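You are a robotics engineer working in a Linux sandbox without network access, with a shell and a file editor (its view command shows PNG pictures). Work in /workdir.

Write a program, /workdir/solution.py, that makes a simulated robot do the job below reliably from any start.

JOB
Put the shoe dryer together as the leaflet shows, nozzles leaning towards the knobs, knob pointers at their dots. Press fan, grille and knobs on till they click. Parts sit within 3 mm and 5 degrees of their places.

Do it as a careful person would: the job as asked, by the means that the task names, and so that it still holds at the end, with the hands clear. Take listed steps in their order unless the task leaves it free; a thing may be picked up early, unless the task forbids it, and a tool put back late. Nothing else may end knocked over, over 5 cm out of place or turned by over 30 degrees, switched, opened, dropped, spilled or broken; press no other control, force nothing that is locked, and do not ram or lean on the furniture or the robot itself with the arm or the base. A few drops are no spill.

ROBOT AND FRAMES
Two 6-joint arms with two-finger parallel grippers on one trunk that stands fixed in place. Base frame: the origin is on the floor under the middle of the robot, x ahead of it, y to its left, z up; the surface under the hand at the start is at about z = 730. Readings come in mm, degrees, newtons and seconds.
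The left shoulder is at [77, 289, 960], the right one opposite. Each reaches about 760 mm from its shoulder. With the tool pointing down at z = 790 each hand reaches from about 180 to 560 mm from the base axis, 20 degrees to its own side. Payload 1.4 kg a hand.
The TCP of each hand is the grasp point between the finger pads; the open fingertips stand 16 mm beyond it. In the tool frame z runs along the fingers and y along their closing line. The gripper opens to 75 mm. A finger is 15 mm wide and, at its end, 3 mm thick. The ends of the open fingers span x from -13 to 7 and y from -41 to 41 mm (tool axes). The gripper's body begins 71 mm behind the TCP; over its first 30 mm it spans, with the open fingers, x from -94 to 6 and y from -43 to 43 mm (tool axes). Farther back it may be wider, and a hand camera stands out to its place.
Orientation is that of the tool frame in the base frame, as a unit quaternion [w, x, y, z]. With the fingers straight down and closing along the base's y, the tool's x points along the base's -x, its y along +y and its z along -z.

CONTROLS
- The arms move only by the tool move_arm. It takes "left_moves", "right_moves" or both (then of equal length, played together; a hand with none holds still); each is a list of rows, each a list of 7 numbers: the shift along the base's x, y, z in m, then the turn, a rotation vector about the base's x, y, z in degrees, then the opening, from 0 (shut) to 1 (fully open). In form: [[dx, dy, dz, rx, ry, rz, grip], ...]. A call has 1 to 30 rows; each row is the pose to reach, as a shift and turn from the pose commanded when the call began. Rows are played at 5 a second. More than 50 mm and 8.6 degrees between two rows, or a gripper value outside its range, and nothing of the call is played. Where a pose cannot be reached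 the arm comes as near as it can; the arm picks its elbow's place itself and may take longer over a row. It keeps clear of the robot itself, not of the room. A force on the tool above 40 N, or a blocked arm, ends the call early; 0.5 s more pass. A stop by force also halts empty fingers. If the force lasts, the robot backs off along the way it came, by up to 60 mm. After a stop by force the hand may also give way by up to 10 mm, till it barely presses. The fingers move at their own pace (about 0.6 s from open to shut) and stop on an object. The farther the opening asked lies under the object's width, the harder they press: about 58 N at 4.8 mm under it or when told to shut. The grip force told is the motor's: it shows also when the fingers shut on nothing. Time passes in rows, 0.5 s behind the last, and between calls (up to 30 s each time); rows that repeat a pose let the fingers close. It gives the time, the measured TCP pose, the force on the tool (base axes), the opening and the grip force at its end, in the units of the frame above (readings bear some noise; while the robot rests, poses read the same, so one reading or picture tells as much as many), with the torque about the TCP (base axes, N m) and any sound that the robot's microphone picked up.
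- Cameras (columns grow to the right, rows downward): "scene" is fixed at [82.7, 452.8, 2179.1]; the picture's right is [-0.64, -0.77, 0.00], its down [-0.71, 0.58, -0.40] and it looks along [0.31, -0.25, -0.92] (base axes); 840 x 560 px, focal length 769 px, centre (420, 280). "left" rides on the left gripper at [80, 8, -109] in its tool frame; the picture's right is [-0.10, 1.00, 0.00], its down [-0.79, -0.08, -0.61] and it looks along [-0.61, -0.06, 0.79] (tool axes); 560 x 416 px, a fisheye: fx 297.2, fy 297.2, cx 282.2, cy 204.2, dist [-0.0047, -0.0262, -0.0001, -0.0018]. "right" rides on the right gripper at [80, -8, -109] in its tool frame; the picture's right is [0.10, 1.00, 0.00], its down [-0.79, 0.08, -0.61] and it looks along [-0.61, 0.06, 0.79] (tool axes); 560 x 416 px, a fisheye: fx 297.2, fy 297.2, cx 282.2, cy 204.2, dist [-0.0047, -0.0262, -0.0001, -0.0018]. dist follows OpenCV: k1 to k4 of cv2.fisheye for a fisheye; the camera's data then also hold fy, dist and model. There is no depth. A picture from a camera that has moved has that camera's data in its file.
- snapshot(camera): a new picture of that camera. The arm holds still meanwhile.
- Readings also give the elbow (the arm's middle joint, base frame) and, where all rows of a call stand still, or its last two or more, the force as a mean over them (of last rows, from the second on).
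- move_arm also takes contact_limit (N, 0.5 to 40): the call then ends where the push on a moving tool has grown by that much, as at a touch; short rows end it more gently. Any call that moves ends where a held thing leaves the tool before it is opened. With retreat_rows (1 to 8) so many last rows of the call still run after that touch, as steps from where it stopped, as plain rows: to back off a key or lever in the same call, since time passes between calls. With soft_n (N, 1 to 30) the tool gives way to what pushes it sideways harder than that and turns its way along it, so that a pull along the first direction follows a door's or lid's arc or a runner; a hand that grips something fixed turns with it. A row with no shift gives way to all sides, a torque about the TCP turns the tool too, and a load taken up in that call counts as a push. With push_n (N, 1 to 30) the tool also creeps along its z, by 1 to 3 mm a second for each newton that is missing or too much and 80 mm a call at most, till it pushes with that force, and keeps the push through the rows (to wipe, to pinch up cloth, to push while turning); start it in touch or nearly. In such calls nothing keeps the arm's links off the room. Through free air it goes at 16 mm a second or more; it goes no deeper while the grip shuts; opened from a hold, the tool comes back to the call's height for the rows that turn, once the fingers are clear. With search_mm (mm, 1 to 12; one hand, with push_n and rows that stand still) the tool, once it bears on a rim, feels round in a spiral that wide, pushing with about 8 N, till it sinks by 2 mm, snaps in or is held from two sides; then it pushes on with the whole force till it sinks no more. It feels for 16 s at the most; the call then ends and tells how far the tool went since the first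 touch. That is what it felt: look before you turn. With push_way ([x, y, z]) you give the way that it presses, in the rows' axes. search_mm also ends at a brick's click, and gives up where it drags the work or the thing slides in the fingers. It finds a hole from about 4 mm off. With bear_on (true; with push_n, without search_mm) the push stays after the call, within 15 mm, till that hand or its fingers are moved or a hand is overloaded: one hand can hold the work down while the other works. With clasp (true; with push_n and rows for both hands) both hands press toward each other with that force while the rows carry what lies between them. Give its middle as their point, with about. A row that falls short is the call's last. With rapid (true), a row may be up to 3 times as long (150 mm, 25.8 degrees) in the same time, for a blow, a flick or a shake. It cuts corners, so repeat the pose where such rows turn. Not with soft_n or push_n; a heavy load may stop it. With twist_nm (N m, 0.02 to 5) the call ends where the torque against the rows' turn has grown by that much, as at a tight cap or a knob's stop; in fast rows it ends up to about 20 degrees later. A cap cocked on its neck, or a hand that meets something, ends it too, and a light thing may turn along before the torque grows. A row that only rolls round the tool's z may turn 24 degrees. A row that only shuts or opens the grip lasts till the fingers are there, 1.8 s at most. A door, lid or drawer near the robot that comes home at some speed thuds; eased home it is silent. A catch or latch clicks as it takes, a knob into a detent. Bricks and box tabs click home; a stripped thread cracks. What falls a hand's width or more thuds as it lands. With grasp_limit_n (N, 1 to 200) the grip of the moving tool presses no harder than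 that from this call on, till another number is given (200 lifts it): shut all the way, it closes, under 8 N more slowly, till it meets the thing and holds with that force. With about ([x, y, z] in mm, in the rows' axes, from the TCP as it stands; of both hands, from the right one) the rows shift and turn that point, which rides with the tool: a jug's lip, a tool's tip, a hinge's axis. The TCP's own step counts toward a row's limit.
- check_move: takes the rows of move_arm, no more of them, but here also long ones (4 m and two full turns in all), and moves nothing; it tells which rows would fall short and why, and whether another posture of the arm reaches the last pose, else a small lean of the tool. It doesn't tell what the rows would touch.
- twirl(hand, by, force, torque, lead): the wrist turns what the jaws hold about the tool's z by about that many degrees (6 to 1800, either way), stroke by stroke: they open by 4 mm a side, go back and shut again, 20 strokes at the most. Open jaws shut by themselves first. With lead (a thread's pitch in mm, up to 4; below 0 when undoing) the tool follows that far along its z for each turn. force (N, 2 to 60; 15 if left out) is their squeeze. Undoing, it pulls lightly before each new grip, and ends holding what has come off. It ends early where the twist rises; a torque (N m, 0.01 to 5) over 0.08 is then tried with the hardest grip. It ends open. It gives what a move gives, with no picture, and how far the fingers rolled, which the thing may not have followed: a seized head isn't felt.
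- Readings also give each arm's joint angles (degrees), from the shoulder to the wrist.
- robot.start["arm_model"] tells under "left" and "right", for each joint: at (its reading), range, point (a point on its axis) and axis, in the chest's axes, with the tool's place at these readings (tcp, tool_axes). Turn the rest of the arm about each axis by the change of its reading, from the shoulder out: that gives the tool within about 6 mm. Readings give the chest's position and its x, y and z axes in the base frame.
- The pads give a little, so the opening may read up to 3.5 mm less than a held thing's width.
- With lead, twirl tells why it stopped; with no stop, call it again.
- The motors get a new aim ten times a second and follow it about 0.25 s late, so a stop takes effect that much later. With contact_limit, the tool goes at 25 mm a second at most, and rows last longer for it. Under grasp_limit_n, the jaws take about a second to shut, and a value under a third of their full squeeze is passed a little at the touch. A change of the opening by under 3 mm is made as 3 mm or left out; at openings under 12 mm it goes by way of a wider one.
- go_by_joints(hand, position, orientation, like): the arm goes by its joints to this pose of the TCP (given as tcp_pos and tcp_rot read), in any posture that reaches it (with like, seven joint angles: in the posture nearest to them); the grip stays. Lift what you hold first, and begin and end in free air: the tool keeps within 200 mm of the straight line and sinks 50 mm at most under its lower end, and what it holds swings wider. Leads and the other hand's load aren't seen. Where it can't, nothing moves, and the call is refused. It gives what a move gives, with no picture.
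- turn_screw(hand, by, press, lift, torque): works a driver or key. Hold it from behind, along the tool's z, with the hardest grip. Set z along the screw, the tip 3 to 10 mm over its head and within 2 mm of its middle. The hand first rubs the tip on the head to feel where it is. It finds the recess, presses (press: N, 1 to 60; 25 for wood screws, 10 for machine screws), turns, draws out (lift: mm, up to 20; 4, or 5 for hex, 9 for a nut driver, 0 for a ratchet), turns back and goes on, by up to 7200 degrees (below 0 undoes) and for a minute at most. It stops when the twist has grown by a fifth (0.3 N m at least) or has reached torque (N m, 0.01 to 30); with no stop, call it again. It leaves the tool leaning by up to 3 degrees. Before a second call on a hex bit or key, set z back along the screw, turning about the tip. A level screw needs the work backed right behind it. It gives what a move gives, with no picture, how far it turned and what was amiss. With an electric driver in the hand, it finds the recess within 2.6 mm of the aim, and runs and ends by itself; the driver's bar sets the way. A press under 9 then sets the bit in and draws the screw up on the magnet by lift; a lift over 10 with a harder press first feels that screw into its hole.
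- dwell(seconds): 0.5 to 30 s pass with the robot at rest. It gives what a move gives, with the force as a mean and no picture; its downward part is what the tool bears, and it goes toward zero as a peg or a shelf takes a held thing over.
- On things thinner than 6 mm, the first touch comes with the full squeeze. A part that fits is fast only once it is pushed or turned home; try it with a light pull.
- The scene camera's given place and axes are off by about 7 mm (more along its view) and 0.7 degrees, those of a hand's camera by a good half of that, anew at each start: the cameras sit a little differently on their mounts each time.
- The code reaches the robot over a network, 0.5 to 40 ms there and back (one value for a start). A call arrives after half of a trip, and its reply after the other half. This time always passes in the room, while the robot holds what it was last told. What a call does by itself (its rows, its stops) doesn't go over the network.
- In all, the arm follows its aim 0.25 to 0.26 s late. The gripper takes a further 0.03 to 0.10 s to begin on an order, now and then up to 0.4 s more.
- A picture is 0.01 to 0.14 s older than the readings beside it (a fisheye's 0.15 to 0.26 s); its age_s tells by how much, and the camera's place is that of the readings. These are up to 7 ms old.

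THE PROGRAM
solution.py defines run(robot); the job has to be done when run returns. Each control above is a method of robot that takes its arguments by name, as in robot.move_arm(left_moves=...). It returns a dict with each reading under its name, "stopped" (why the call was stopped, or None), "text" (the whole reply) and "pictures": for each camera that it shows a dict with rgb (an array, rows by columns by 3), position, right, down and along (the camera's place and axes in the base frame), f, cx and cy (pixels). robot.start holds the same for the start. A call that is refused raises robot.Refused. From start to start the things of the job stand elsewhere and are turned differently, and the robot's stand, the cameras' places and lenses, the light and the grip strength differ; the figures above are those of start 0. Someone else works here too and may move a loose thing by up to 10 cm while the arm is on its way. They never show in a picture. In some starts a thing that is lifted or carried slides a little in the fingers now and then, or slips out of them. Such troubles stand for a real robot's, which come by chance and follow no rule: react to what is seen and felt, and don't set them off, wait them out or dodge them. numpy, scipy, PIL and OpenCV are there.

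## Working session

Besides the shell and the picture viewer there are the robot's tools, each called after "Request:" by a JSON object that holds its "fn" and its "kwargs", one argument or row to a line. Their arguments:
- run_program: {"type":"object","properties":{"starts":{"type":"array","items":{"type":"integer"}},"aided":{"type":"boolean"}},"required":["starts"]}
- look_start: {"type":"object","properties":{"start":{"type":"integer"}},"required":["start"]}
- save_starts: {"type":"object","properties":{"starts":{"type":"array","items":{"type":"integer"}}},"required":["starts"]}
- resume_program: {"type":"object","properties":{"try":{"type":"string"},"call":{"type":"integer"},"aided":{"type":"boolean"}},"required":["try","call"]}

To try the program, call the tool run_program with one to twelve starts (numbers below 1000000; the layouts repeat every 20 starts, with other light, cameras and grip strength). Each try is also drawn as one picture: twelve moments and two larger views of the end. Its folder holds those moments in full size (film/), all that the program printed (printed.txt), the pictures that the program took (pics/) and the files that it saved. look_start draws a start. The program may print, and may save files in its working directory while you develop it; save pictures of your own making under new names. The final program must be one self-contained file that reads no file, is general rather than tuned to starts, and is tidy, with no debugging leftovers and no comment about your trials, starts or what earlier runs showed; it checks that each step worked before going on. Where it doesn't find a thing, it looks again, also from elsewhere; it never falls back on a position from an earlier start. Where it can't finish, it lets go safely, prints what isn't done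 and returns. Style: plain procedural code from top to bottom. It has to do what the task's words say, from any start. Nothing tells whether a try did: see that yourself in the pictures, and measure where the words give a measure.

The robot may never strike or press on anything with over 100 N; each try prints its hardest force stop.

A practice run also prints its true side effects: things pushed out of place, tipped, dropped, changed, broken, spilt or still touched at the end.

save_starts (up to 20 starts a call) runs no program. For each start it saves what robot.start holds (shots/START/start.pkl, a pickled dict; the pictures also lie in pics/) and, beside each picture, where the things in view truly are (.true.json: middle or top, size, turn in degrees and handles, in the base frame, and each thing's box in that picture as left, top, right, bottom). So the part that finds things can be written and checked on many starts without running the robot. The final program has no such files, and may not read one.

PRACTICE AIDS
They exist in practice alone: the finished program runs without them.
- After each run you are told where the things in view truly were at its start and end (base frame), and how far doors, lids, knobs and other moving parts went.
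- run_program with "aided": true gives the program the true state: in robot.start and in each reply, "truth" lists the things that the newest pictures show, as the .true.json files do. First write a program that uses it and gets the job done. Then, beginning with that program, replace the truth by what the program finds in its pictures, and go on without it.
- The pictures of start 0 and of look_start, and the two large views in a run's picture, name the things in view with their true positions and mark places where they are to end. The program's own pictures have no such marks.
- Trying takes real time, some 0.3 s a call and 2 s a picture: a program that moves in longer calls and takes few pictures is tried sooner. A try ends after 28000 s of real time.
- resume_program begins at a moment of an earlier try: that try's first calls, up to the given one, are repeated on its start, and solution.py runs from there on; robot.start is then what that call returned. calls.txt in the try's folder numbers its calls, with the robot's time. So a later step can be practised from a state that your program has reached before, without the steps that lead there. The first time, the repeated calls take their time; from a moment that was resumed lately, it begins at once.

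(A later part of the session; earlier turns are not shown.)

View /workdir/tmp/m1.png

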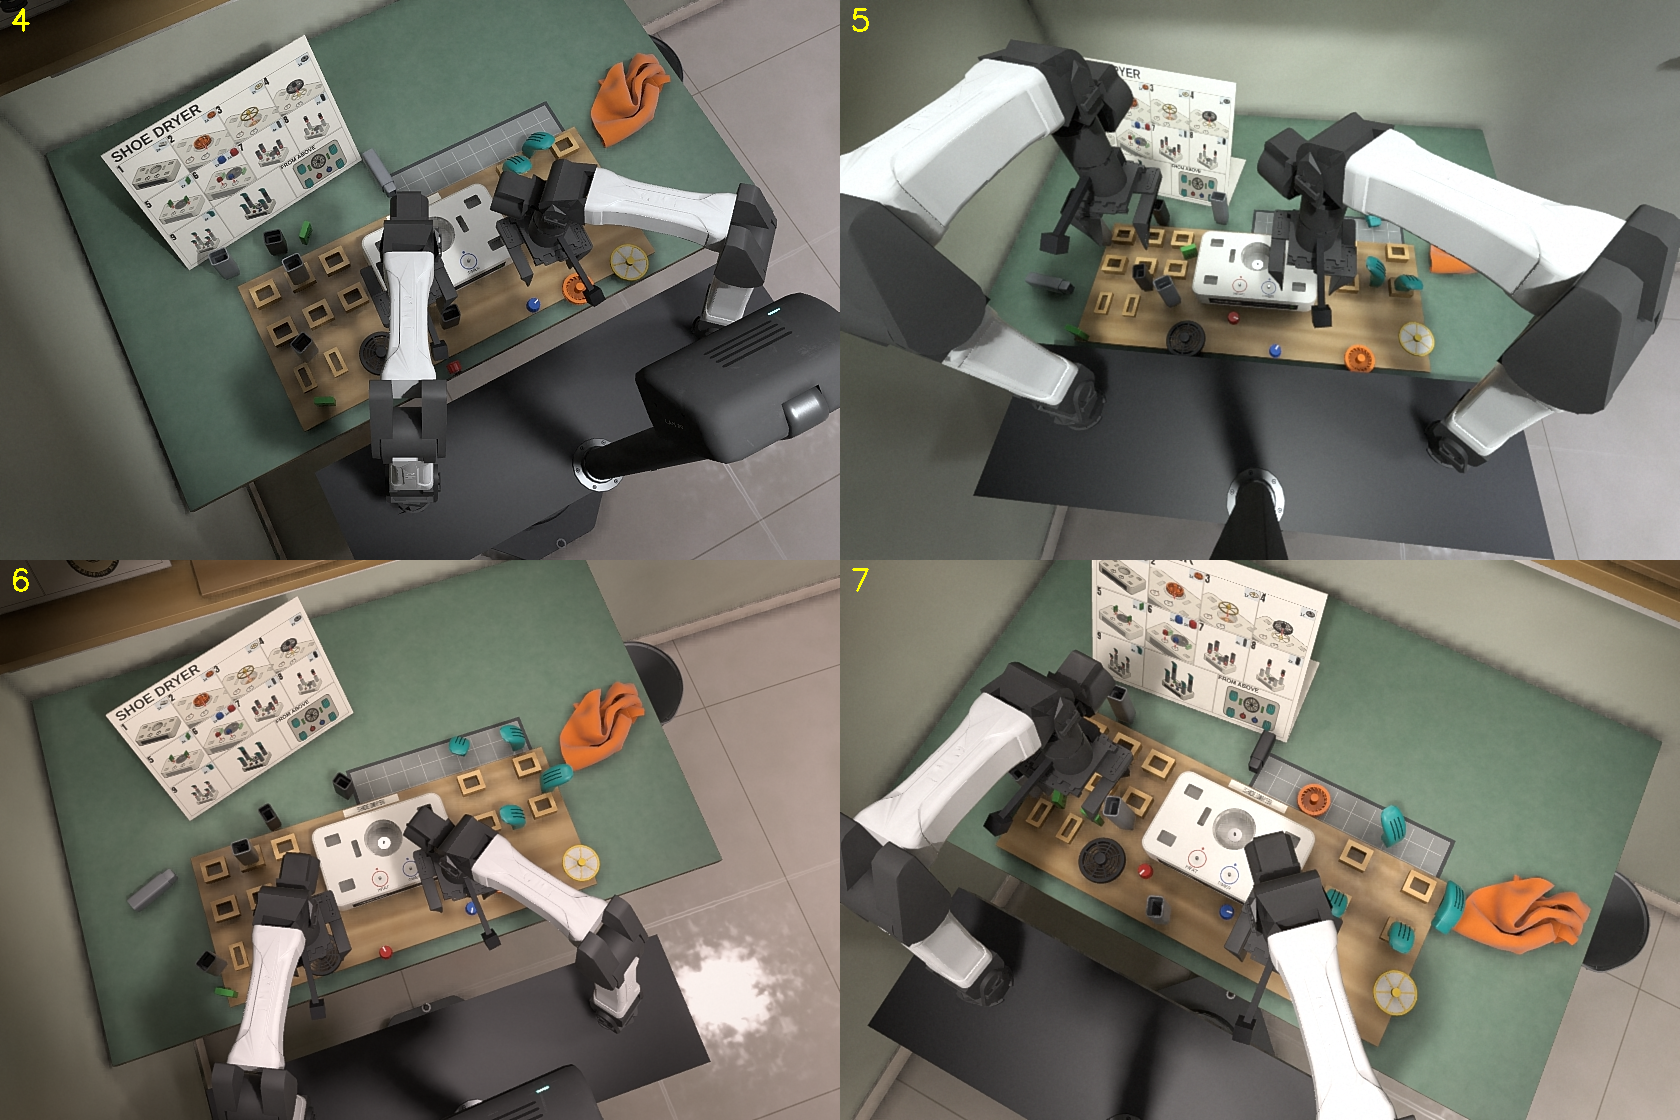

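```bash
cd /workdir; python3 - <<'E'
import cv2, numpy as np, json
im=cv2.imread('shots/5/pics/000_right.png')
cv2.imwrite('tmp/a.png',cv2.resize(im,None,fx=2.5,fy=2.5,interpolation=cv2.INTER_CUBIC))
for s in range(20):
    j=json.load(open(f'shots/{s}/pics/000_scene.json')); l=json.load(open(f'shots/{s}/pics/000_left.json')); r=json.load(open(f'shots/{s}/pics/000_right.json'))
    print(s,j['position'],j['along'],j['f'],'|',l['f'],l['cx'],l['cy'],l['dist'],'|',r['f'],r['cx'],r['cy'])
E
cat > solution.py <<'E'
import numpy as np, json
def run(robot):
    print(robot.start.keys())
    print(robot.start.get('truth'))
    print(robot.start['pictures']['left'].keys())
    r=robot.move_arm(left_moves=[[0.0,0.04*i,0.0,0,0,0,1] for i in range(1,6)],right_moves=[[0.0,-0.04*i,0.0,0,0,0,1] for i in range(1,6)])
    print(r.keys()); print(r['text']); print(r['pictures'].keys()); print(r.get('truth'))
    r=robot.snapshot(camera='scene')
    print(r.keys()); print(r['text']); print(r.get('truth'))
    r=robot.check_move(left_moves=[[0.4,0,-0.2,0,0,0,1]])
    print(r.keys()); print(r['text'])
    r=robot.dwell(seconds=1)
    print(r.keys()); print(r['text'])
    print(dir(robot))
E
```

```text
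0 [82.7, 452.8, 2179.1] [0.3075, -0.2529, -0.9173] 769.3 | 297.2 282.2 204.2 [-0.0047, -0.0262, -0.0001, -0.0018] | 297.2 282.2 204.2
1 [71.8, 529.9, 2156.7] [0.2203, -0.3247, -0.9198] 693.9 | 297.2 282.2 204.2 [-0.0047, -0.0262, -0.0001, -0.0018] | 297.2 282.2 204.2
2 [25.2, -1.1, 1482.9] [0.5059, -0.0079, -0.8625] 313.8 | 297.2 282.2 204.2 [-0.0047, -0.0262, -0.0001, -0.0018] | 297.2 282.2 204.2
3 [-606.3, -681.1, 2160.5] [0.5906, 0.3805, -0.7116] 769.3 | 297.2 282.2 204.2 [-0.0047, -0.0262, -0.0001, -0.0018] | 297.2 282.2 204.2
4 [20.6, 316.8, 2168.5] [0.2594, -0.1337, -0.9565] 747.1 | 297.2 282.2 204.2 [-0.0047, -0.0262, -0.0001, -0.0018] | 297.2 282.2 204.2
5 [19.7, 6.9, 1478.2] [0.4424, 0.0462, -0.8956] 338.1 | 297.2 282.2 204.2 [-0.0047, -0.0262, -0.0001, -0.0018] | 297.2 282.2 204.2
6 [110.3, 62.1, 2277.1] [0.2548, -0.0872, -0.9631] 769.3 | 297.2 282.2 204.2 [-0.0047, -0.0262, -0.0001, -0.0018] | 297.2 282.2 204.2
7 [223.3, -82.7, 1830.0] [0.2361, 0.123, -0.9639] 602.3 | 297.2 282.2 204.2 [-0.0047, -0.0262, -0.0001, -0.0018] | 297.2 282.2 204.2
8 [77.4, -383.7, 2188.6] [0.1896, 0.2495, -0.9496] 611.6 | 297.2 282.2 204.2 [-0.0047, -0.0262, -0.0001, -0.0018] | 297.2 282.2 204.2
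9 [109.2, -108.4, 1873.6] [0.3017, 0.1287, -0.9447] 537.1 | 297.2 282.2 204.2 [-0.0047, -0.0262, -0.0001, -0.0018] | 297.2 282.2 204.2
10 [186.7, 158.0, 1916.2] [0.1587, -0.1355, -0.978] 576.9 | 297.2 282.2 204.2 [-0.0047, -0.0262, -0.0001, -0.0018] | 297.2 282.2 204.2
11 [306.6, -286.9, 1827.2] [0.1131, 0.2449, -0.9629] 432.5 | 297.2 282.2 204.2 [-0.0047, -0.0262, -0.0001, -0.0018] | 297.2 282.2 204.2
12 [43.5, -255.4, 2197.9] [0.277, 0.1567, -0.948] 675.0 | 297.2 282.2 204.2 [-0.0047, -0.0262, -0.0001, -0.0018] | 297.2 282.2 204.2
13 [161.3, -785.8, 1521.7] [0.2979, 0.6758, -0.6742] 578.3 | 297.2 282.2 204.2 [-0.0047, -0.0262, -0.0001, -0.0018] | 297.2 282.2 204.2
14 [-65.0, -57.1, 2150.6] [0.3892, 0.1389, -0.9106] 769.3 | 297.2 282.2 204.2 [-0.0047, -0.0262, -0.0001, -0.0018] | 297.2 282.2 204.2
15 [-133.0, -853.3, 1157.4] [0.5753, 0.7564, -0.3112] 759.7 | 297.2 282.2 204.2 [-0.0047, -0.0262, -0.0001, -0.0018] | 297.2 282.2 204.2
16 [193.7, 379.5, 1889.1] [0.1838, -0.2688, -0.9455] 485.7 | 297.2 282.2 204.2 [-0.0047, -0.0262, -0.0001, -0.0018] | 297.2 282.2 204.2
17 [199.6, 151.6, 1880.9] [0.1929, -0.1082, -0.9752] 669.6 | 297.2 282.2 204.2 [-0.0047, -0.0262, -0.0001, -0.0018] | 297.2 282.2 204.2
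18 [-154.1, -420.5, 1640.8] [0.5376, 0.3729, -0.7563] 605.7 | 297.2 282.2 204.2 [-0.0047, -0.0262, -0.0001, -0.0018] | 297.2 282.2 204.2
19 [101.2, 243.3, 1836.6] [0.2979, -0.139, -0.9444] 467.5 | 297.2 282.2 204.2 [-0.0047, -0.0262, -0.0001, -0.0018] | 297.2 282.2 204.2
```

View /workdir/tmp/a.png

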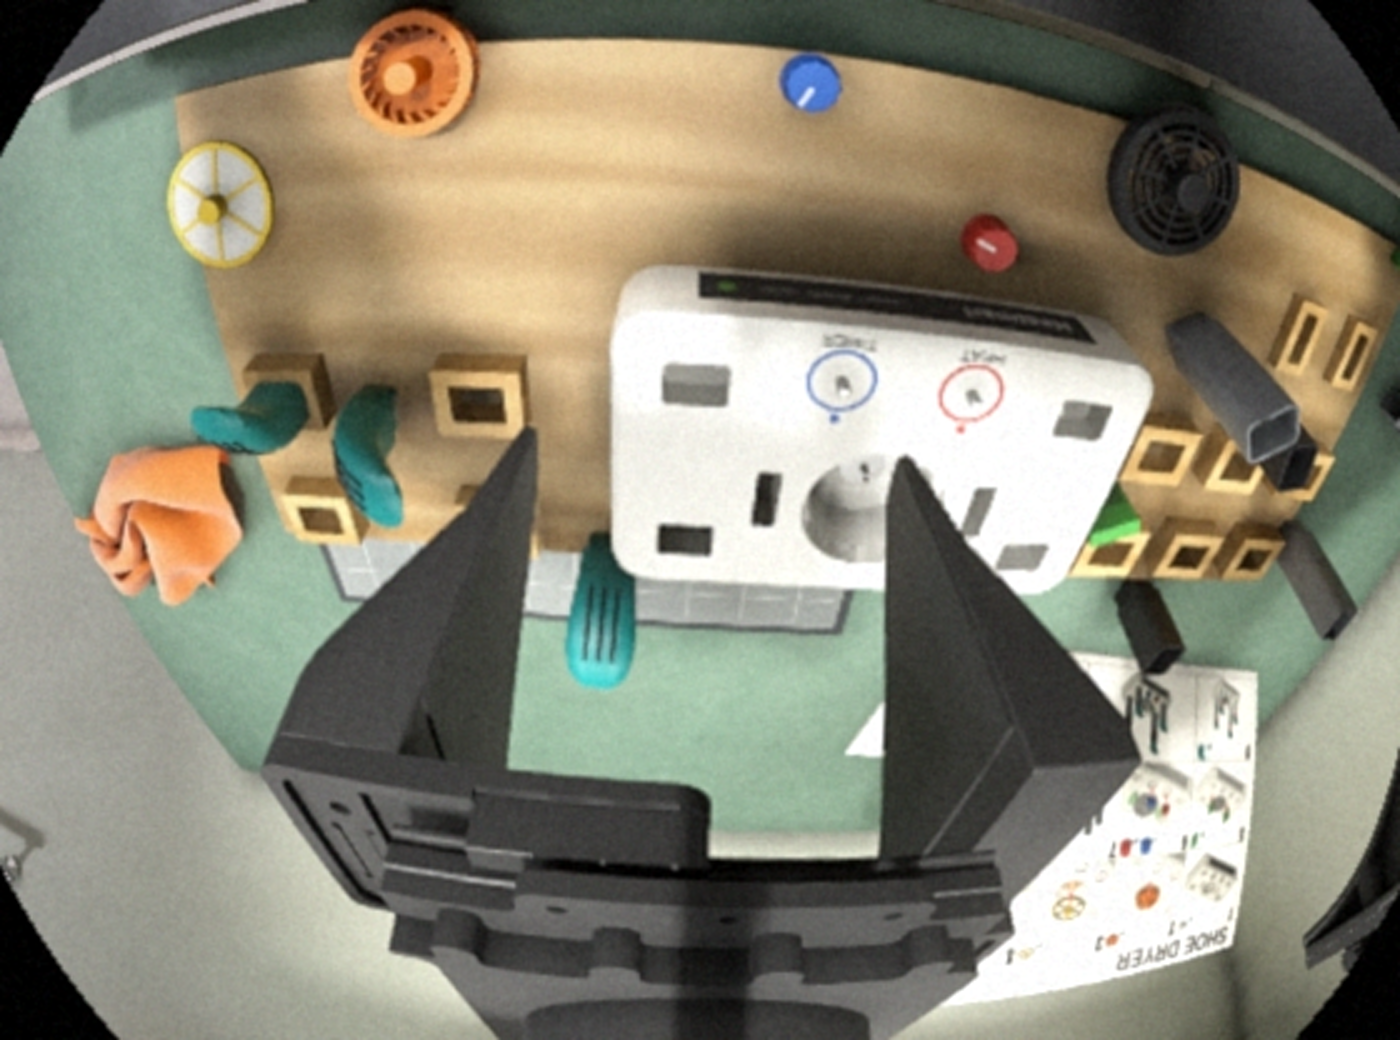

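Request:
{"fn": "run_program", "kwargs": {
  "starts": [0],
  "aided": true
}}

```text
start 0: the program ran to its end; ended at 3 s after 4 calls; force stops 0; side effects: none; picture: runs/003_start0/film.png
truly, at the start (base frame, mm): long duct middle [598.0, 379.0, 792.0], turned 178.0 degrees; dryer nozzle middle [701.0, -236.0, 749.0], turned -166.0 degrees; long duct middle [715.0, 108.0, 749.0], turned -178.0 degrees; dryer nozzle middle [533.0, -356.0, 784.0], turned -2.0 degrees; long duct middle [703.0, 57.0, 744.0], turned 63.0 degrees; dryer nozzle middle [451.0, -279.0, 784.0], turned -48.0 degrees; long duct middle [455.0, 334.0, 792.0], turned 98.0 degrees; dryer nozzle middle [466.0, -380.0, 784.0], turned 73.0 degrees; short duct middle [407.0, 231.0, 780.0], turned -44.0 degrees; charcoal cartridge middle [528.0, 337.0, 763.0], turned 179.0 degrees; short duct middle [311.0, 204.0, 780.0], turned -8.0 degrees; charcoal cartridge middle [633.0, 200.0, 752.0], turned -10.0 degrees; dust filter middle [353.0, -364.0, 748.0], turned 118.0 degrees; heat knob middle [340.0, 93.0, 750.0], turned -178.0 degrees; timer knob middle [332.0, -90.0, 750.0], turned 112.0 degrees; fan wheel middle [338.0, -236.0, 753.0], turned 59.0 degrees
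truly, at the end (base frame, mm): long duct middle [598.0, 379.0, 792.0], turned 178.0 degrees; dryer nozzle middle [701.0, -236.0, 749.0], turned -166.0 degrees; long duct middle [715.0, 108.0, 749.0], turned -178.0 degrees; dryer nozzle middle [533.0, -356.0, 784.0], turned -2.0 degrees; long duct middle [703.0, 57.0, 744.0], turned 63.0 degrees; dryer nozzle middle [451.0, -279.0, 784.0], turned -48.0 degrees; long duct middle [455.0, 334.0, 792.0], turned 98.0 degrees; dryer nozzle middle [466.0, -380.0, 784.0], turned 73.0 degrees; short duct middle [407.0, 231.0, 780.0], turned -44.0 degrees; charcoal cartridge middle [528.0, 337.0, 763.0], turned 179.0 degrees; short duct middle [311.0, 204.0, 780.0], turned -8.0 degrees; charcoal cartridge middle [633.0, 200.0, 752.0], turned -10.0 degrees; dust filter middle [353.0, -364.0, 748.0], turned 118.0 degrees; heat knob middle [340.0, 93.0, 750.0], turned -178.0 degrees; timer knob middle [332.0, -90.0, 750.0], turned 112.0 degrees; fan wheel middle [338.0, -236.0, 753.0], turned 59.0 degrees
0, 'tilt': 0, 'foot_top_z': [730.0, 774.0]}, {'name': 'dust filter', 'centre': [353.0, -364.0, 748.0], 'size': [77.0, 77.0, 14.0], 'yaw': 118.0, 'tilt': 0, 'foot_top_z': [741.0, 755.0]}, {'name': 'heat knob', 'centre': [340.0, 93.0, 750.0], 'size': [26.0, 26.0, 18.0], 'yaw': -178.0, 'tilt': 0, 'foot_top_z': [741.0, 758.0]}, {'name': 'timer knob', 'centre': [332.0, -90.0, 750.0], 'size': [26.0, 26.0, 18.0], 'yaw': 112.0, 'tilt': 0, 'foot_top_z': [741.0, 758.0]}, {'name': 'fan wheel', 'centre': [338.0, -236.0, 753.0], 'size': [60.0, 60.0, 25.0], 'yaw': 59.0, 'tilt': 0, 'foot_top_z': [741.0, 766.0]}]
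dict_keys(['stopped', 'text', 'left hand would fall short', 'truth', 'pictures'])
left hand would fall short: row 1 (row 1: joint 4 at its end (1 is at the shoulder); short by 207.0 mm and 0.0 degrees; no clear posture reaches the last pose from here)
dict_keys(['stopped', 'text', 'time', 'left_tcp_pos', 'left_tcp_rot', 'left_ft_force', 'left_mean force', 'left_torque', 'left_gripper_width', 'left_finger_force', 'left_joint angles', 'left_elbow', 'right_tcp_pos', 'right_tcp_rot', 'right_ft_force', 'right_mean force', 'right_torque', 'right_gripper_width', 'right_finger_force', 'right_joint angles', 'right_elbow', 'chest position', 'chest axes', 'truth', 'pictures'])
time: 3.1
left_tcp_pos: [311.8, 314.3, 981.3]
left_tcp_rot: [-0.001, 0.0, 1.0, 0.0]
left_ft_force: [0.1, 0.3, 0.3]
left_mean force: [0.71, -0.23, 0.06]
left_torque: [0.02, -0.01, 0.03]
left_gripper_width: 74.9
left_finger_force: 0.1
left_joint angles: [-2.8, 5.3, 0.0, 98.8, 76.1, 90.0, -2.8]
left_elbow: [104.0, 302.1, 1223.0]
right_tcp_pos: [308.3, -328.4, 979.5]
right_tcp_rot: [-0.003, 0.002, 1.0, -0.003]
right_ft_force: [0.3, 0.0, 0.0]
right_mean force: [0.97, -0.06, 0.38]
right_torque: [-0.05, 0.02, -0.02]
right_gripper_width: 74.9
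right_finger_force: 0.0
right_joint angles: [-5.4, 4.9, 0.0, 99.6, 75.8, 90.3, -5.2]
right_elbow: [101.9, -304.3, 1222.8]
chest position: [-0.0, -0.0, 959.9]
chest axes: [[1.0, 0.0, 0.0], [0.0, 1.0, 0.0], [0.0, 0.0, 1.0]]
['Refused', '__class__', '__delattr__', '__dict__', '__dir__', '__doc__', '__eq__', '__firstlineno__', '__format__', '__ge__', '__getattr__', '__getattribute__', '__getstate__', '__gt__', '__hash__', '__init__', '__init_subclass__', '__le__', '__lt__', '__module__', '__ne__', '__new__', '__reduce__', '__reduce_ex__', '__repr__', '__setattr__', '__sizeof__', '__static_attributes__', '__str__', '__subclasshook__', '__weakref__', '_answer', '_n', 'start']
```

```bash
cd /workdir; ls -R runs/003_start0 | head -40; cut -c1-400 runs/003_start0/printed.txt | head -32; cat runs/003_start0/calls.txt; which gcc g++ cc clang; python3 -m pip list 2>/dev/null | head -60
```

```text
runs/003_start0:
calls.txt
film
film.png
pics
printed.txt
solution.py

runs/003_start0/film:
00_0s.png
01_0s.png
02_0s.png
03_2s.png
04_2s.png
05_2s.png
06_2s.png
07_2s.png
08_2s.png
09_3s.png
10_3s.png
11_3s.png

runs/003_start0/pics:
000_left.json
000_left.png
000_right.json
000_right.png
000_scene.json
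000_scene.png
002_scene.json
002_scene.png
dict_keys(['stopped', 'text', 'time', 'left_tcp_pos', 'left_tcp_rot', 'left_ft_force', 'left_torque', 'left_gripper_width', 'left_finger_force', 'left_joint angles', 'left_elbow', 'right_tcp_pos', 'right_tcp_rot', 'right_ft_force', 'right_torque', 'right_gripper_width', 'right_finger_force', 'right_joint angles', 'right_elbow', 'chest position', 'chest axes', 'truth', 'pictures', 'arm_model'])
[{'name': 'long duct', 'centre': [598.0, 379.0, 792.0], 'size': [36.0, 28.0, 103.0], 'yaw': 178.0, 'tilt': 0, 'foot_top_z': [741.0, 844.0]}, {'name': 'dryer nozzle', 'centre': [701.0, -236.0, 749.0], 'size': [40.0, 55.0, 86.0], 'yaw': -166.0, 'tilt': 87, 'foot_top_z': [727.0, 771.0]}, {'name': 'long duct', 'centre': [715.0, 108.0, 749.0], 'size': [36.0, 28.0, 103.0], 'yaw': -178.0, 'tilt': 88, 'fo
dict_keys(['position', 'right', 'down', 'along', 'f', 'cx', 'cy', 'fy', 'dist', 'model', 'age_s', 'rgb'])
dict_keys(['stopped', 'text', 'time', 'left_tcp_pos', 'left_tcp_rot', 'left_ft_force', 'left_torque', 'left_gripper_width', 'left_finger_force', 'left_joint angles', 'left_elbow', 'right_tcp_pos', 'right_tcp_rot', 'right_ft_force', 'right_torque', 'right_gripper_width', 'right_finger_force', 'right_joint angles', 'right_elbow', "left joints allow a turn about the tool's z of", "right joints allow 
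time: 1.5
left_tcp_pos: [311.7, 314.0, 981.3]
left_tcp_rot: [-0.002, 0.0, 1.0, 0.0]
left_ft_force: [-0.5, -0.3, 0.5]
left_torque: [0.03, 0.0, 0.07]
left_gripper_width: 74.9
left_finger_force: 0.0
left_joint angles: [-2.7, 5.3, 0.0, 98.8, 76.1, 90.0, -2.8]
left_elbow: [104.0, 302.1, 1223.0]
right_tcp_pos: [308.5, -328.6, 979.6]
right_tcp_rot: [-0.002, 0.002, 1.0, -0.003]
right_ft_force: [2.5, 0.5, 1.6]
right_torque: [-0.03, 0.01, -0.03]
right_gripper_width: 74.9
right_finger_force: 0.1
right_joint angles: [-5.4, 4.9, 0.0, 99.6, 75.7, 90.3, -5.2]
right_elbow: [101.9, -304.3, 1222.8]
left joints allow a turn about the tool's z of: [120.0, -130.0]
right joints allow a turn about the tool's z of: [130.0, -120.0]
chest position: [-0.0, -0.0, 959.9]
chest axes: [[1.0, 0.0, 0.0], [0.0, 1.0, 0.0], [0.0, 0.0, 1.0]]
dict_keys([])
[{'name': 'long duct', 'centre': [598.0, 379.0, 792.0], 'size': [36.0, 28.0, 103.0], 'yaw': 178.0, 'tilt': 0, 'foot_top_z': [741.0, 844.0]}, {'name': 'dryer nozzle', 'centre': [701.0, -236.0, 749.0], 'size': [40.0, 55.0, 86.0], 'yaw': -166.0, 'tilt': 87, 'foot_top_z': [727.0, 771.0]}, {'name': 'long duct', 'centre': [715.0, 108.0, 749.0], 'size': [36.0, 28.0, 103.0], 'yaw': -178.0, 'tilt': 88, 'fo
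dict_keys(['stopped', 'text', 'taken', 'truth', 'pictures'])
taken
[{'name': 'long duct', 'centre': [598.0, 379.0, 792.0], 'size': [36.0, 28.0, 103.0], 'yaw': 178.0, 'tilt': 0, 'foot_top_z': [741.0, 844.0]}, {'name': 'dryer nozzle', 'centre': [701.0, -236.0, 749.0], 'size': [40.0, 55.0, 86.0], 'yaw': -166.0, 'tilt': 87, 'foot_top_z': [727.0, 771.0]}, {'name': 'long duct', 'centre': [715.0, 108.0, 749.0], 'size': [36.0, 28.0, 103.0], 'yaw': -178.0, 'tilt': 88, 'fo
dict_keys(['stopped', 'text', 'left hand would fall short', 'truth', 'pictures'])
left hand would fall short: row 1 (row 1: joint 4 at its end (1 is at the shoulder); short by 207.0 mm and 0.0 degrees; no clear posture reaches the last pose from here)
1 1.5 s move_arm
2 1.6 s snapshot
3 1.6 s check_move
4 3.1 s dwellwhich: no gcc in (/usr/local/sbin:/usr/local/bin:/usr/sbin:/usr/bin:/sbin:/bin)
which: no g++ in (/usr/local/sbin:/usr/local/bin:/usr/sbin:/usr/bin:/sbin:/bin)
which: no cc in (/usr/local/sbin:/usr/local/bin:/usr/sbin:/usr/bin:/sbin:/bin)
which: no clang in (/usr/local/sbin:/usr/local/bin:/usr/sbin:/usr/bin:/sbin:/bin)
```

View /workdir/runs/003_start0/film.png

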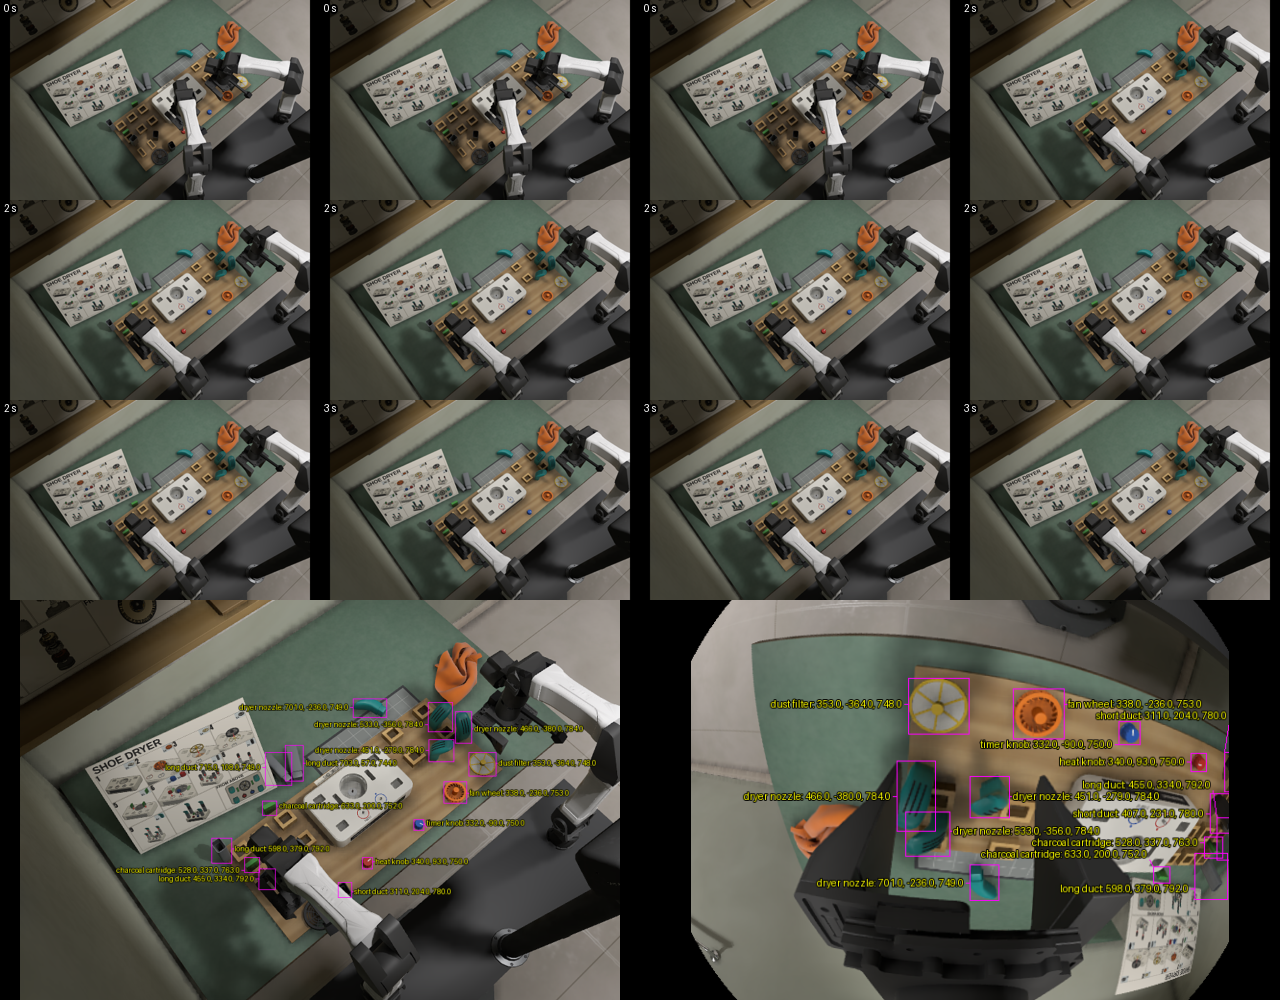

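```bash
cd /workdir
python3 - <<'E'
import pickle, numpy as np
np.set_printoptions(precision=2,suppress=True,linewidth=150)
for h in ['left','right']:
  rows=[]
  for s in range(20):
    st=pickle.load(open(f'shots/{s}/start.pkl','rb'))
    m=st['arm_model'][h]; P=np.array(m['point']); A=np.array(m['axis']); q=np.array(m['at']); T=np.array(m['tool_axes']); tcp=np.array(m['tcp'])
    n=A[1]; u=np.cross(n,[0,0,1])
    def pl(p): d=p-P[0]; return np.array([d@u,p[2],d@n])
    p2,p3,p4,p5,p6=[pl(P[i]) for i in (1,3,4,5,6)]
    a=lambda d:np.degrees(np.arctan2(d[1],d[0]))
    a5=np.array([A[5]@u,A[5][2]])
    if a5[0]<0:a5=-a5
    d=np.array([a5[1],-a5[0]])
    W=P[4]+((p5-p4)[:2]@d)*(d[0]*u+d[1]*np.array([0,0,1]))
    yaw=np.degrees(np.arctan2(u[1],u[0]))
    rows.append([yaw+q[0]*(1 if h=='left' else -1),*p2,np.linalg.norm((p3-p2)[:2]),a(p3-p2)+q[1],np.linalg.norm((p4-p3)[:2]),a(p4-p3)+q[1]+q[3],a(d)+q[1]+q[3]+q[4],(p5-p4)[:2]@d,(p5-p4)[:2]@a5,p3[2],p4[2],p5[2],*(T@(tcp-W)),np.degrees(np.arcsin(T[2]@n))+(q[5]-90)*(1 if h=='right' else -1)*-1, np.degrees(np.arcsin(T[2]@n)),q[5]-90])
  rows=np.array(rows); print(h); print(rows.mean(0)); print(rows.std(0)); print(P[0], st['chest position'])
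E
```

```text
left
[ -0.    20.     0.    -0.03 264.    90.   252.24 103.76  90.    74.    39.5   -0.02  -0.02  -0.01  44.     0.03 166.3    0.18   0.09   0.09]
[0.   0.03 0.   0.03 0.03 0.01 0.04 0.01 0.01 0.04 0.04 0.03 0.03 0.03 0.04 0.05 0.04 0.92 0.46 0.46]
[ 60.  300.  -40.9] [0.1, -0.0, 959.8]
right
[  0.    20.     0.     0.02 264.    90.   252.24 103.76  90.    74.01  39.49   0.02   0.02  -0.01  44.    -0.01 166.29  -0.28  -0.14   0.14]
[0.   0.03 0.   0.03 0.03 0.01 0.03 0.01 0.   0.04 0.03 0.03 0.03 0.03 0.04 0.04 0.04 0.89 0.44 0.44]
[  60.  -300.   -40.9] [0.1, -0.0, 959.8]
```

```bash
cd /workdir; cat > lib0.py <<'E'
import numpy as np, cv2, pickle, json
from scipy.spatial.transform import Rotation as Rot
np.set_printoptions(precision=2,suppress=True,linewidth=170)
SIDE={'left':1,'right':-1}
def rx(a): a=np.radians(a);c,s=np.cos(a),np.sin(a); return np.array([[1,0,0],[0,c,-s],[0,s,c]])
def ry(a): a=np.radians(a);c,s=np.cos(a),np.sin(a); return np.array([[c,0,s],[0,1,0],[-s,0,c]])
def rz(a): a=np.radians(a);c,s=np.cos(a),np.sin(a); return np.array([[c,-s,0],[s,c,0],[0,0,1]])
def pose(R,p):
    T=np.eye(4);T[:3,:3]=R;T[:3,3]=p;return T
inv=np.linalg.inv
DOWN=ry(180)
def joints(r,h):
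    q=r[h+'_joint angles'];s=SIDE[h]
    return np.array([-s*q[0],q[1],q[3],q[4],-s*(q[5]-90),-s*q[6]])
def tcp(r,h):
    w,x,y,z=r[h+'_tcp_rot']
    return pose(Rot.from_quat([x,y,z,w]).as_matrix(),r[h+'_tcp_pos'])
def fk(h,a,links=False):
    R1=rz(a[0]);p0=np.array([60,300*SIDE[h],960.])+R1@[20,0,0]
    p1=p0+R1@ry(a[1])@[0,0,264]
    p2=p1+R1@ry(a[1]+a[2]-13.76)@[0,0,252.24]
    F=R1@ry(a[1]+a[2]+a[3]);p3=p2+F@[0,0,74]
    R=F@rx(a[4])@rz(a[5])
    T=pose(R,p3+R@[44,0,166.3])
    return (T,[p0,p1,p2,p3]) if links else T
LO=np.array([-148,-88,2,-88,-88,-118.]);HI=np.array([148,118,175,88,88,118.])
def ik(h,T):
    R=T[:3,:3];W=T[:3,3]-R@[44,0,166.3]-[60,300*SIDE[h],960]
    yaw=np.degrees(np.arctan2(W[1],W[0]));M=rz(-yaw)@R
    th=np.degrees(np.arctan2(M[0,2],M[2,2]))%360;wy=-np.degrees(np.arcsin(np.clip(M[1,2],-1,1)))
    K=(ry(th)@rx(wy)).T@M;roll=np.degrees(np.arctan2(K[1,0],K[0,0]))
    r=np.hypot(W[0],W[1])-20-74*np.sin(np.radians(th));z=W[2]-74*np.cos(np.radians(th))
    c=(r*r+z*z-264**2-252.24**2)/(2*264*252.24)
    if abs(c)>1:return None
    e=np.arccos(c);p1=np.degrees(np.arctan2(r,z)-np.arctan2(252.24*np.sin(e),264+252.24*np.cos(e)))
    p2=np.degrees(e)+13.76
    a=np.array([yaw,p1,p2,th-p1-p2,wy,roll])
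    return a if np.all(a>LO) and np.all(a<HI) else None
def campose(p): 
    R=np.array([p['right'],p['down'],p['along']]).T;u,_,v=np.linalg.svd(R)
    return pose(u@v,p['position'])
def project(p,C,X):
    Y=(np.asarray(X,float)-C[:3,3])@C[:3,:3]
    if p.get('model')=='fisheye':
        r=np.hypot(Y[...,0],Y[...,1])+1e-9;t=np.arctan2(r,Y[...,2]);k=p['dist'];t2=t*t
        s=t*(1+t2*(k[0]+t2*(k[1]+t2*(k[2]+t2*k[3]))))/r
    else: s=1/Y[...,2]
    return np.stack([p['cx']+p['f']*s*Y[...,0],p['cy']+p.get('fy',p['f'])*s*Y[...,1]],-1)
def rays(p,C,uv):
    uv=np.asarray(uv,float);x=(uv[...,0]-p['cx'])/p['f'];y=(uv[...,1]-p['cy'])/p.get('fy',p['f'])
    if p.get('model')=='fisheye':
        d=np.hypot(x,y)+1e-9;t=d.copy();k=p['dist']
        for _ in range(12):
            t2=t*t;t=d/(1+t2*(k[0]+t2*(k[1]+t2*(k[2]+t2*k[3]))));t=np.minimum(t,1.5)
        v=np.stack([x/d*np.sin(t),y/d*np.sin(t),np.cos(t)],-1)
    else:
        v=np.stack([x,y,np.ones_like(x)],-1);v/=np.linalg.norm(v,axis=-1,keepdims=True)
    return v@C[:3,:3].T
def onplane(p,C,uv,z):
    v=rays(p,C,uv);return C[:3,3]+v*((z-C[2,3])/v[...,2])[...,None]
class Dev:
    def __init__(s,robot):
        s.robot=robot;s.r=robot.start;s.log=[];s.grip={h:(1.0 if s.r[h+'_gripper_width']>73 else 0.0) for h in SIDE};s.pics=[]
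    def T(s,h):return tcp(s.r,h)
    def rows(s,h,Ts,grip=None,**kw):
        T0=s.T(h)
        if grip is not None:s.grip[h]=grip
        rows=[[*((T[:3,3]-T0[:3,3])/1000),*np.degrees(Rot.from_matrix(T[:3,:3]@T0[:3,:3].T).as_rotvec()),s.grip[h]] for T in Ts]
        return s.call(h,rows,**kw)
    def call(s,h,rows,**kw):
        s.r=s.robot.move_arm(**{h+'_moves':[[float(v) for v in r] for r in rows]},**kw)
        s.log.append((h,rows,kw,{k:v for k,v in s.r.items() if k!='pictures'}))
        if s.r['stopped']:print('stopped',s.r['stopped'])
        return s.r
    def line(s,h,T,grip=None,step=30,turn=7,hold=1,**kw):
        T0=s.T(h);w=Rot.from_matrix(T[:3,:3]@T0[:3,:3].T).as_rotvec();d=T[:3,3]-T0[:3,3]
        n=int(max(1,np.ceil(np.linalg.norm(d)/step),np.ceil(np.degrees(np.linalg.norm(w))/turn)));n=min(n,30-hold)
        Ts=[pose(Rot.from_rotvec(w*i/n).as_matrix()@T0[:3,:3],T0[:3,3]+d*i/n) for i in range(1,n+1)]
        return s.rows(h,Ts+[Ts[-1]]*hold,grip,**kw)
    def jmove(s,h,T,grip=None):
        a1=ik(h,T)
        if a1 is None: print('unreachable',T[:3,3]);return None
        a0=joints(s.r,h);n=1
        while True:
            Ts=[fk(h,a0+(a1-a0)*i/n) for i in range(n+1)]
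            if all(np.linalg.norm(A[:3,3]-B[:3,3])<35 and Rot.from_matrix(A[:3,:3].T@B[:3,:3]).magnitude()<np.radians(7) for A,B in zip(Ts,Ts[1:])):break
            n+=1
        Ts=Ts[1:]+[Ts[-1]]
        while Ts:
            s.rows(h,Ts[:30],grip);Ts=Ts[30:]
        return s.r
    def snap(s,cam,tag=''):
        r=s.robot.snapshot(camera=cam);p=dict(r['pictures'][cam]);p.update(cam=cam,tag=tag,r={k:v for k,v in s.r.items() if k!='pictures'},truth=r.get('truth'))
        s.pics.append(p);return p
    def save(s):pickle.dump((s.log,s.pics),open('log.pkl','wb'))
E
python3 - <<'E'
from lib0 import *
for s in [0,5,6]:
    st=pickle.load(open(f'shots/{s}/start.pkl','rb'))
    for h in SIDE:
        a=joints(st,h);T=fk(h,a);print(T[:3,3]-tcp(st,h)[:3,3],np.degrees(Rot.from_matrix(T[:3,:3].T@tcp(st,h)[:3,:3]).as_rotvec()),ik(h,T)-a)
        M=inv(T)@campose(st['pictures'][h]);print(M[:3].ravel().round(3))
st=pickle.load(open(f'shots/6/start.pkl','rb'));p=st['pictures']['scene']
print(onplane(p,campose(p),[[383,275],[380,318],[328,286],[346,325]],785))
E
```

```text
[0.05 0.02 0.05] [-0.07  0.02  0.03] [ 0.  0. -0.  0.  0.  0.]
[  -0.1    -0.79   -0.61   79.95    0.99   -0.08   -0.06    7.08    0.     -0.61    0.79 -109.39]
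[-0.24 -0.16  0.18] [0.02 0.02 0.02] [ 0. -0.  0.  0.  0.  0.]
[   0.1    -0.79   -0.61   78.6     0.99    0.08    0.06   -9.1    -0.     -0.61    0.79 -108.71]
[-0.08 -0.09  0.04] [-0.02  0.07 -0.1 ] [ 0.  0. -0.  0.  0.  0.]
[  -0.1    -0.79   -0.61   80.59    0.99   -0.08   -0.06    7.3    -0.     -0.61    0.79 -109.43]
[ 0.21 -0.31  0.06] [ 0.03 -0.01  0.  ] [ 0.  0.  0. -0.  0.  0.]
[   0.1    -0.79   -0.61   80.42    0.99    0.08    0.06   -9.     -0.     -0.61    0.79 -108.96]
[-0.35  0.13 -0.14] [ 0.04 -0.04 -0.  ] [ 0. -0.  0.  0.  0. -0.]
[  -0.1    -0.79   -0.61   80.22    0.99   -0.08   -0.06    7.04    0.     -0.61    0.79 -109.56]
[ 0.17 -0.16 -0.18] [ 0.02 -0.05 -0.01] [ 0. -0. -0.  0.  0.  0.]
[   0.1    -0.79   -0.61   79.61    0.99    0.08    0.06   -9.52    0.     -0.61    0.79 -109.2 ]
[[539.13  -5.78 785.  ]
 [456.62  27.55 785.  ]
 [553.07 105.95 785.  ]
 [464.93  95.7  785.  ]]
```

```bash
cd /workdir; python3 - <<'E'
from lib0 import *
st=pickle.load(open(f'shots/5/start.pkl','rb'));p=st['pictures']['right']
print(onplane(p,campose(p),np.array([[860,510],[842,380],[972,393],[695,385],[685,540],[1085,420],[1022,557]])/2.5,785))
print(tcp(st,'left')[:3,3],tcp(st,'right')[:3,3])
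E
cat > solution.py <<'E'
import sys,os,time
sys.path.insert(0,'/workdir')
from lib0 import *
def run(robot):
    print(os.getcwd(),os.cpu_count())
    d=Dev(robot);t=time.time()
    d.jmove('left',pose(DOWN,[250,420,1000]))
    for h in ['right','left']:
        s=SIDE[h]
        for (x,y,z,yaw,tilt) in [(400,0,980,0,0),(440,0,900,0,0),(440,20,850,0,10),(370,20,840,0,0),(380,-60,840,0,0),(400,80,870,0,0),(450,0,900,-60*s,0),(430,0,880,-100*s,0),(430,0,880,40*s,0),(480,0,880,0,30),(400,0,860,0,40),(500,-50*s,900,-30*s,20),(350,-250*s*-1,950,0,0),(450,250*s,950,0,10),(560,150*s,950,0,40)]:
            T=pose(rz(yaw)@ry(-tilt)@DOWN,[x,y,z])
            if d.jmove(h,T) is None: continue
            d.snap(h,str((x,y,z,yaw,tilt)))
            print(h,(d.T(h)[:3,3]-T[:3,3]),np.degrees(Rot.from_matrix(d.T(h)[:3,:3]@T[:3,:3].T).as_rotvec()),d.r[h+'_ft_force'])
        d.jmove(h,pose(DOWN,[250,420*s,1000]))
    d.snap('scene')
    d.jmove('left',pose(rz(-5)@ry(-50)@DOWN,[600,260,950]));d.snap('left','leaflet')
    d.jmove('left',pose(rz(-5)@ry(-50)@DOWN,[620,190,880]));d.snap('left','leaflet')
    d.save();print(time.time()-t)
E
```

```text
[[412.06  31.44 785.  ]
 [337.82   6.42 785.  ]
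 [335.94  72.05 785.  ]
 [348.12 -61.29 785.  ]
 [441.73 -58.29 785.  ]
 [341.53 140.64 785.  ]
 [435.87 137.47 785.  ]]
[ 305.5  250.4 1010.1] [266.1 -61.7 981.1]
```

Request:
{"fn": "run_program", "kwargs": {
  "starts": [5],
  "aided": true
}}

```text
start 5: the program ran to its end; ended at 64 s after 50 calls; force stops 0; side effects: none; picture: runs/004_start5/film.png
truly, at the start (base frame, mm): long duct middle [463.0, 429.0, 792.0], turned 0.0 degrees; dryer nozzle middle [523.0, -104.0, 784.0], turned 86.0 degrees; long duct middle [313.0, 227.0, 792.0], turned -56.0 degrees; dryer nozzle middle [617.0, -242.0, 741.0], turned 105.0 degrees; long duct middle [559.0, 149.0, 781.0], turned 81.0 degrees; dryer nozzle middle [409.0, -228.0, 784.0], turned 172.0 degrees; long duct middle [331.0, 526.0, 748.0], turned -116.0 degrees; dryer nozzle middle [379.0, -299.0, 786.0], turned -90.0 degrees; short duct middle [348.0, 295.0, 780.0], turned -167.0 degrees; charcoal cartridge middle [215.0, 415.0, 763.0], turned 162.0 degrees; short duct middle [541.0, 301.0, 769.0], turned -6.0 degrees; charcoal cartridge middle [438.0, 209.0, 763.0], turned -155.0 degrees; dust filter middle [273.0, -325.0, 748.0], turned 172.0 degrees; heat knob middle [283.0, 83.0, 750.0], turned 160.0 degrees; timer knob middle [217.0, -16.0, 750.0], turned -119.0 degrees; fan wheel middle [214.0, -196.0, 753.0], turned 21.0 degrees
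truly, at the end (base frame, mm): long duct middle [463.0, 429.0, 792.0], turned 0.0 degrees; dryer nozzle middle [523.0, -104.0, 784.0], turned 86.0 degrees; long duct middle [313.0, 227.0, 792.0], turned -56.0 degrees; dryer nozzle middle [617.0, -242.0, 741.0], turned 105.0 degrees; long duct middle [559.0, 149.0, 781.0], turned 81.0 degrees; dryer nozzle middle [409.0, -228.0, 784.0], turned 172.0 degrees; dryer nozzle middle [379.0, -299.0, 786.0], turned -90.0 degrees; short duct middle [348.0, 295.0, 780.0], turned -167.0 degrees; charcoal cartridge middle [215.0, 415.0, 763.0], turned 162.0 degrees; short duct middle [541.0, 301.0, 769.0], turned -6.0 degrees; charcoal cartridge middle [438.0, 209.0, 763.0], turned -155.0 degrees; dust filter middle [273.0, -325.0, 748.0], turned 172.0 degrees; heat knob middle [283.0, 83.0, 750.0], turned 160.0 degrees; timer knob middle [217.0, -16.0, 750.0], turned -119.0 degrees; fan wheel middle [214.0, -196.0, 753.0], turned 21.0 degrees; fan grille middle [225.0, 181.0, 754.0], turned 178.0 degrees
/workdir/runs/004_start5 2
unreachable [400.   0. 980.]
unreachable [440.   0. 900.]
right [-3.1  0.3  2.7] [0.   0.48 0.  ] [-1.1, -1.3, 0.4]
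right [ 3.8 -1.4 -5.2] [-0.46 -0.46  0.23] [-2.2, -2.5, 0.8]
right [-1.1  0.2  0.8] [-0.11 -0.23 -0.34] [0.8, 1.0, 0.8]
unreachable [400.  80. 870.]
unreachable [450.   0. 900.]
right [1.3 0.1 2.9] [-0.14  0.72 -0.02] [1.8, 1.6, 0.8]
right [-2.2  1.  -4.2] [-0.06  0.51  0.38] [0.6, -0.3, -0.6]
right [ 1.8 -0.3 -0.4] [ 0.25  0.45 -0.05] [1.4, 1.7, 0.1]
right [ 1.1 -1.1  2.4] [ 0.11 -0.5   0.04] [0.1, -0.6, 0.2]
unreachable [500.  50. 900.]
right [-1.8  0.  -1.2] [-0.57  0.11  0.11] [0.3, -0.5, -0.3]
right [-1.   2.3  2.9] [ 0.69 -0.1  -0.05] [-1.8, 0.6, -1.1]
right [ 0.8 -0.5  1.4] [0.11 0.23 0.04] [-2.2, -1.3, -0.5]
unreachable [400.   0. 980.]
unreachable [440.   0. 900.]
left [ 0.8 -0.6  2.8] [-0.53 -0.44 -0.51] [-0.9, -1.5, 0.1]
left [ 1.1  3.6 -6.2] [0.8  0.   0.23] [0.8, -1.1, 0.2]
left [ 0.7 -3.   5.6] [-0.57 -0.46 -0.11] [-1.7, 2.3, -0.2]
left [-1.7  0.3 -4.5] [0.57 0.69 0.34] [1.5, -1.0, -0.6]
unreachable [450.   0. 900.]
left [ 1.8 -0.6  4.7] [-0.48  0.04  0.18] [-2.2, 1.4, -0.1]
left [-2.9  0.3 -5.6] [-0.16  0.43 -0.59] [2.0, -0.3, 1.2]
left [ 0.3  0.  -0.2] [-0.53  0.57  0.21] [0.7, -1.4, 0.0]
left [ 1.  -0.4  0.6] [ 0.01 -0.39 -0.36] [1.2, -1.6, 0.6]
unreachable [500. -50. 900.]
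left [-0.2 -0.3  0.3] [ 0.34 -0.23  0.23] [-0.2, 0.6, -1.2]
left [-2.1 -0.8  3.9] [-0.57  0.02 -0.05] [-1.4, -0.3, -0.3]
left [1.4 0.3 2.2] [ 0.33 -0.35 -0.24] [3.0, -0.9, 1.8]
26.410532236099243
```

```bash
cd /workdir; cat > mont.py <<'E'
import sys,cv2,numpy as np,pickle,glob
def mont(ims,cols,out,scale=1,labels=None):
    ims=[cv2.resize(i,None,fx=scale,fy=scale,interpolation=cv2.INTER_CUBIC if scale>1 else cv2.INTER_AREA) if scale!=1 else i.copy() for i in ims]
    H=max(i.shape[0] for i in ims);W=max(i.shape[1] for i in ims)
    rows=(len(ims)+cols-1)//cols;M=np.zeros((rows*H,cols*W,3),np.uint8)
    for k,i in enumerate(ims):
        y,x=k//cols*H,k%cols*W;M[y:y+i.shape[0],x:x+i.shape[1]]=i
        if labels is not None: cv2.putText(M,str(labels[k]),(x+4,y+16),0,0.55,(0,255,255),2)
    cv2.imwrite(out,M)
def bgr(p):return np.ascontiguousarray(p['rgb'][...,::-1])
E
python3 - <<'E'
from mont import *
log,pics=pickle.load(open('runs/004_start5/log.pkl','rb'))
print([(i,p['tag']) for i,p in enumerate(pics)])
idx=[0,1,3,4,6,7,10,11,14]
mont([bgr(pics[i]) for i in idx],3,'tmp/a.png',1,idx)
mont([bgr(pics[i])[:300] for i in (-2,-1)],1,'tmp/b.png',2)
E
```

```text
[(0, '(440, 20, 850, 0, 10)'), (1, '(370, 20, 840, 0, 0)'), (2, '(380, -60, 840, 0, 0)'), (3, '(430, 0, 880, 100, 0)'), (4, '(430, 0, 880, -40, 0)'), (5, '(480, 0, 880, 0, 30)'), (6, '(400, 0, 860, 0, 40)'), (7, '(350, -250, 950, 0, 0)'), (8, '(450, -250, 950, 0, 10)'), (9, '(560, -150, 950, 0, 40)'), (10, '(440, 20, 850, 0, 10)'), (11, '(370, 20, 840, 0, 0)'), (12, '(380, -60, 840, 0, 0)'), (13, '(400, 80, 870, 0, 0)'), (14, '(430, 0, 880, -100, 0)'), (15, '(430, 0, 880, 40, 0)'), (16, '(480, 0, 880, 0, 30)'), (17, '(400, 0, 860, 0, 40)'), (18, '(350, 250, 950, 0, 0)'), (19, '(450, 250, 950, 0, 10)'), (20, '(560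, 150, 950, 0, 40)'), (21, ''), (22, 'leaflet'), (23, 'leaflet')]
```

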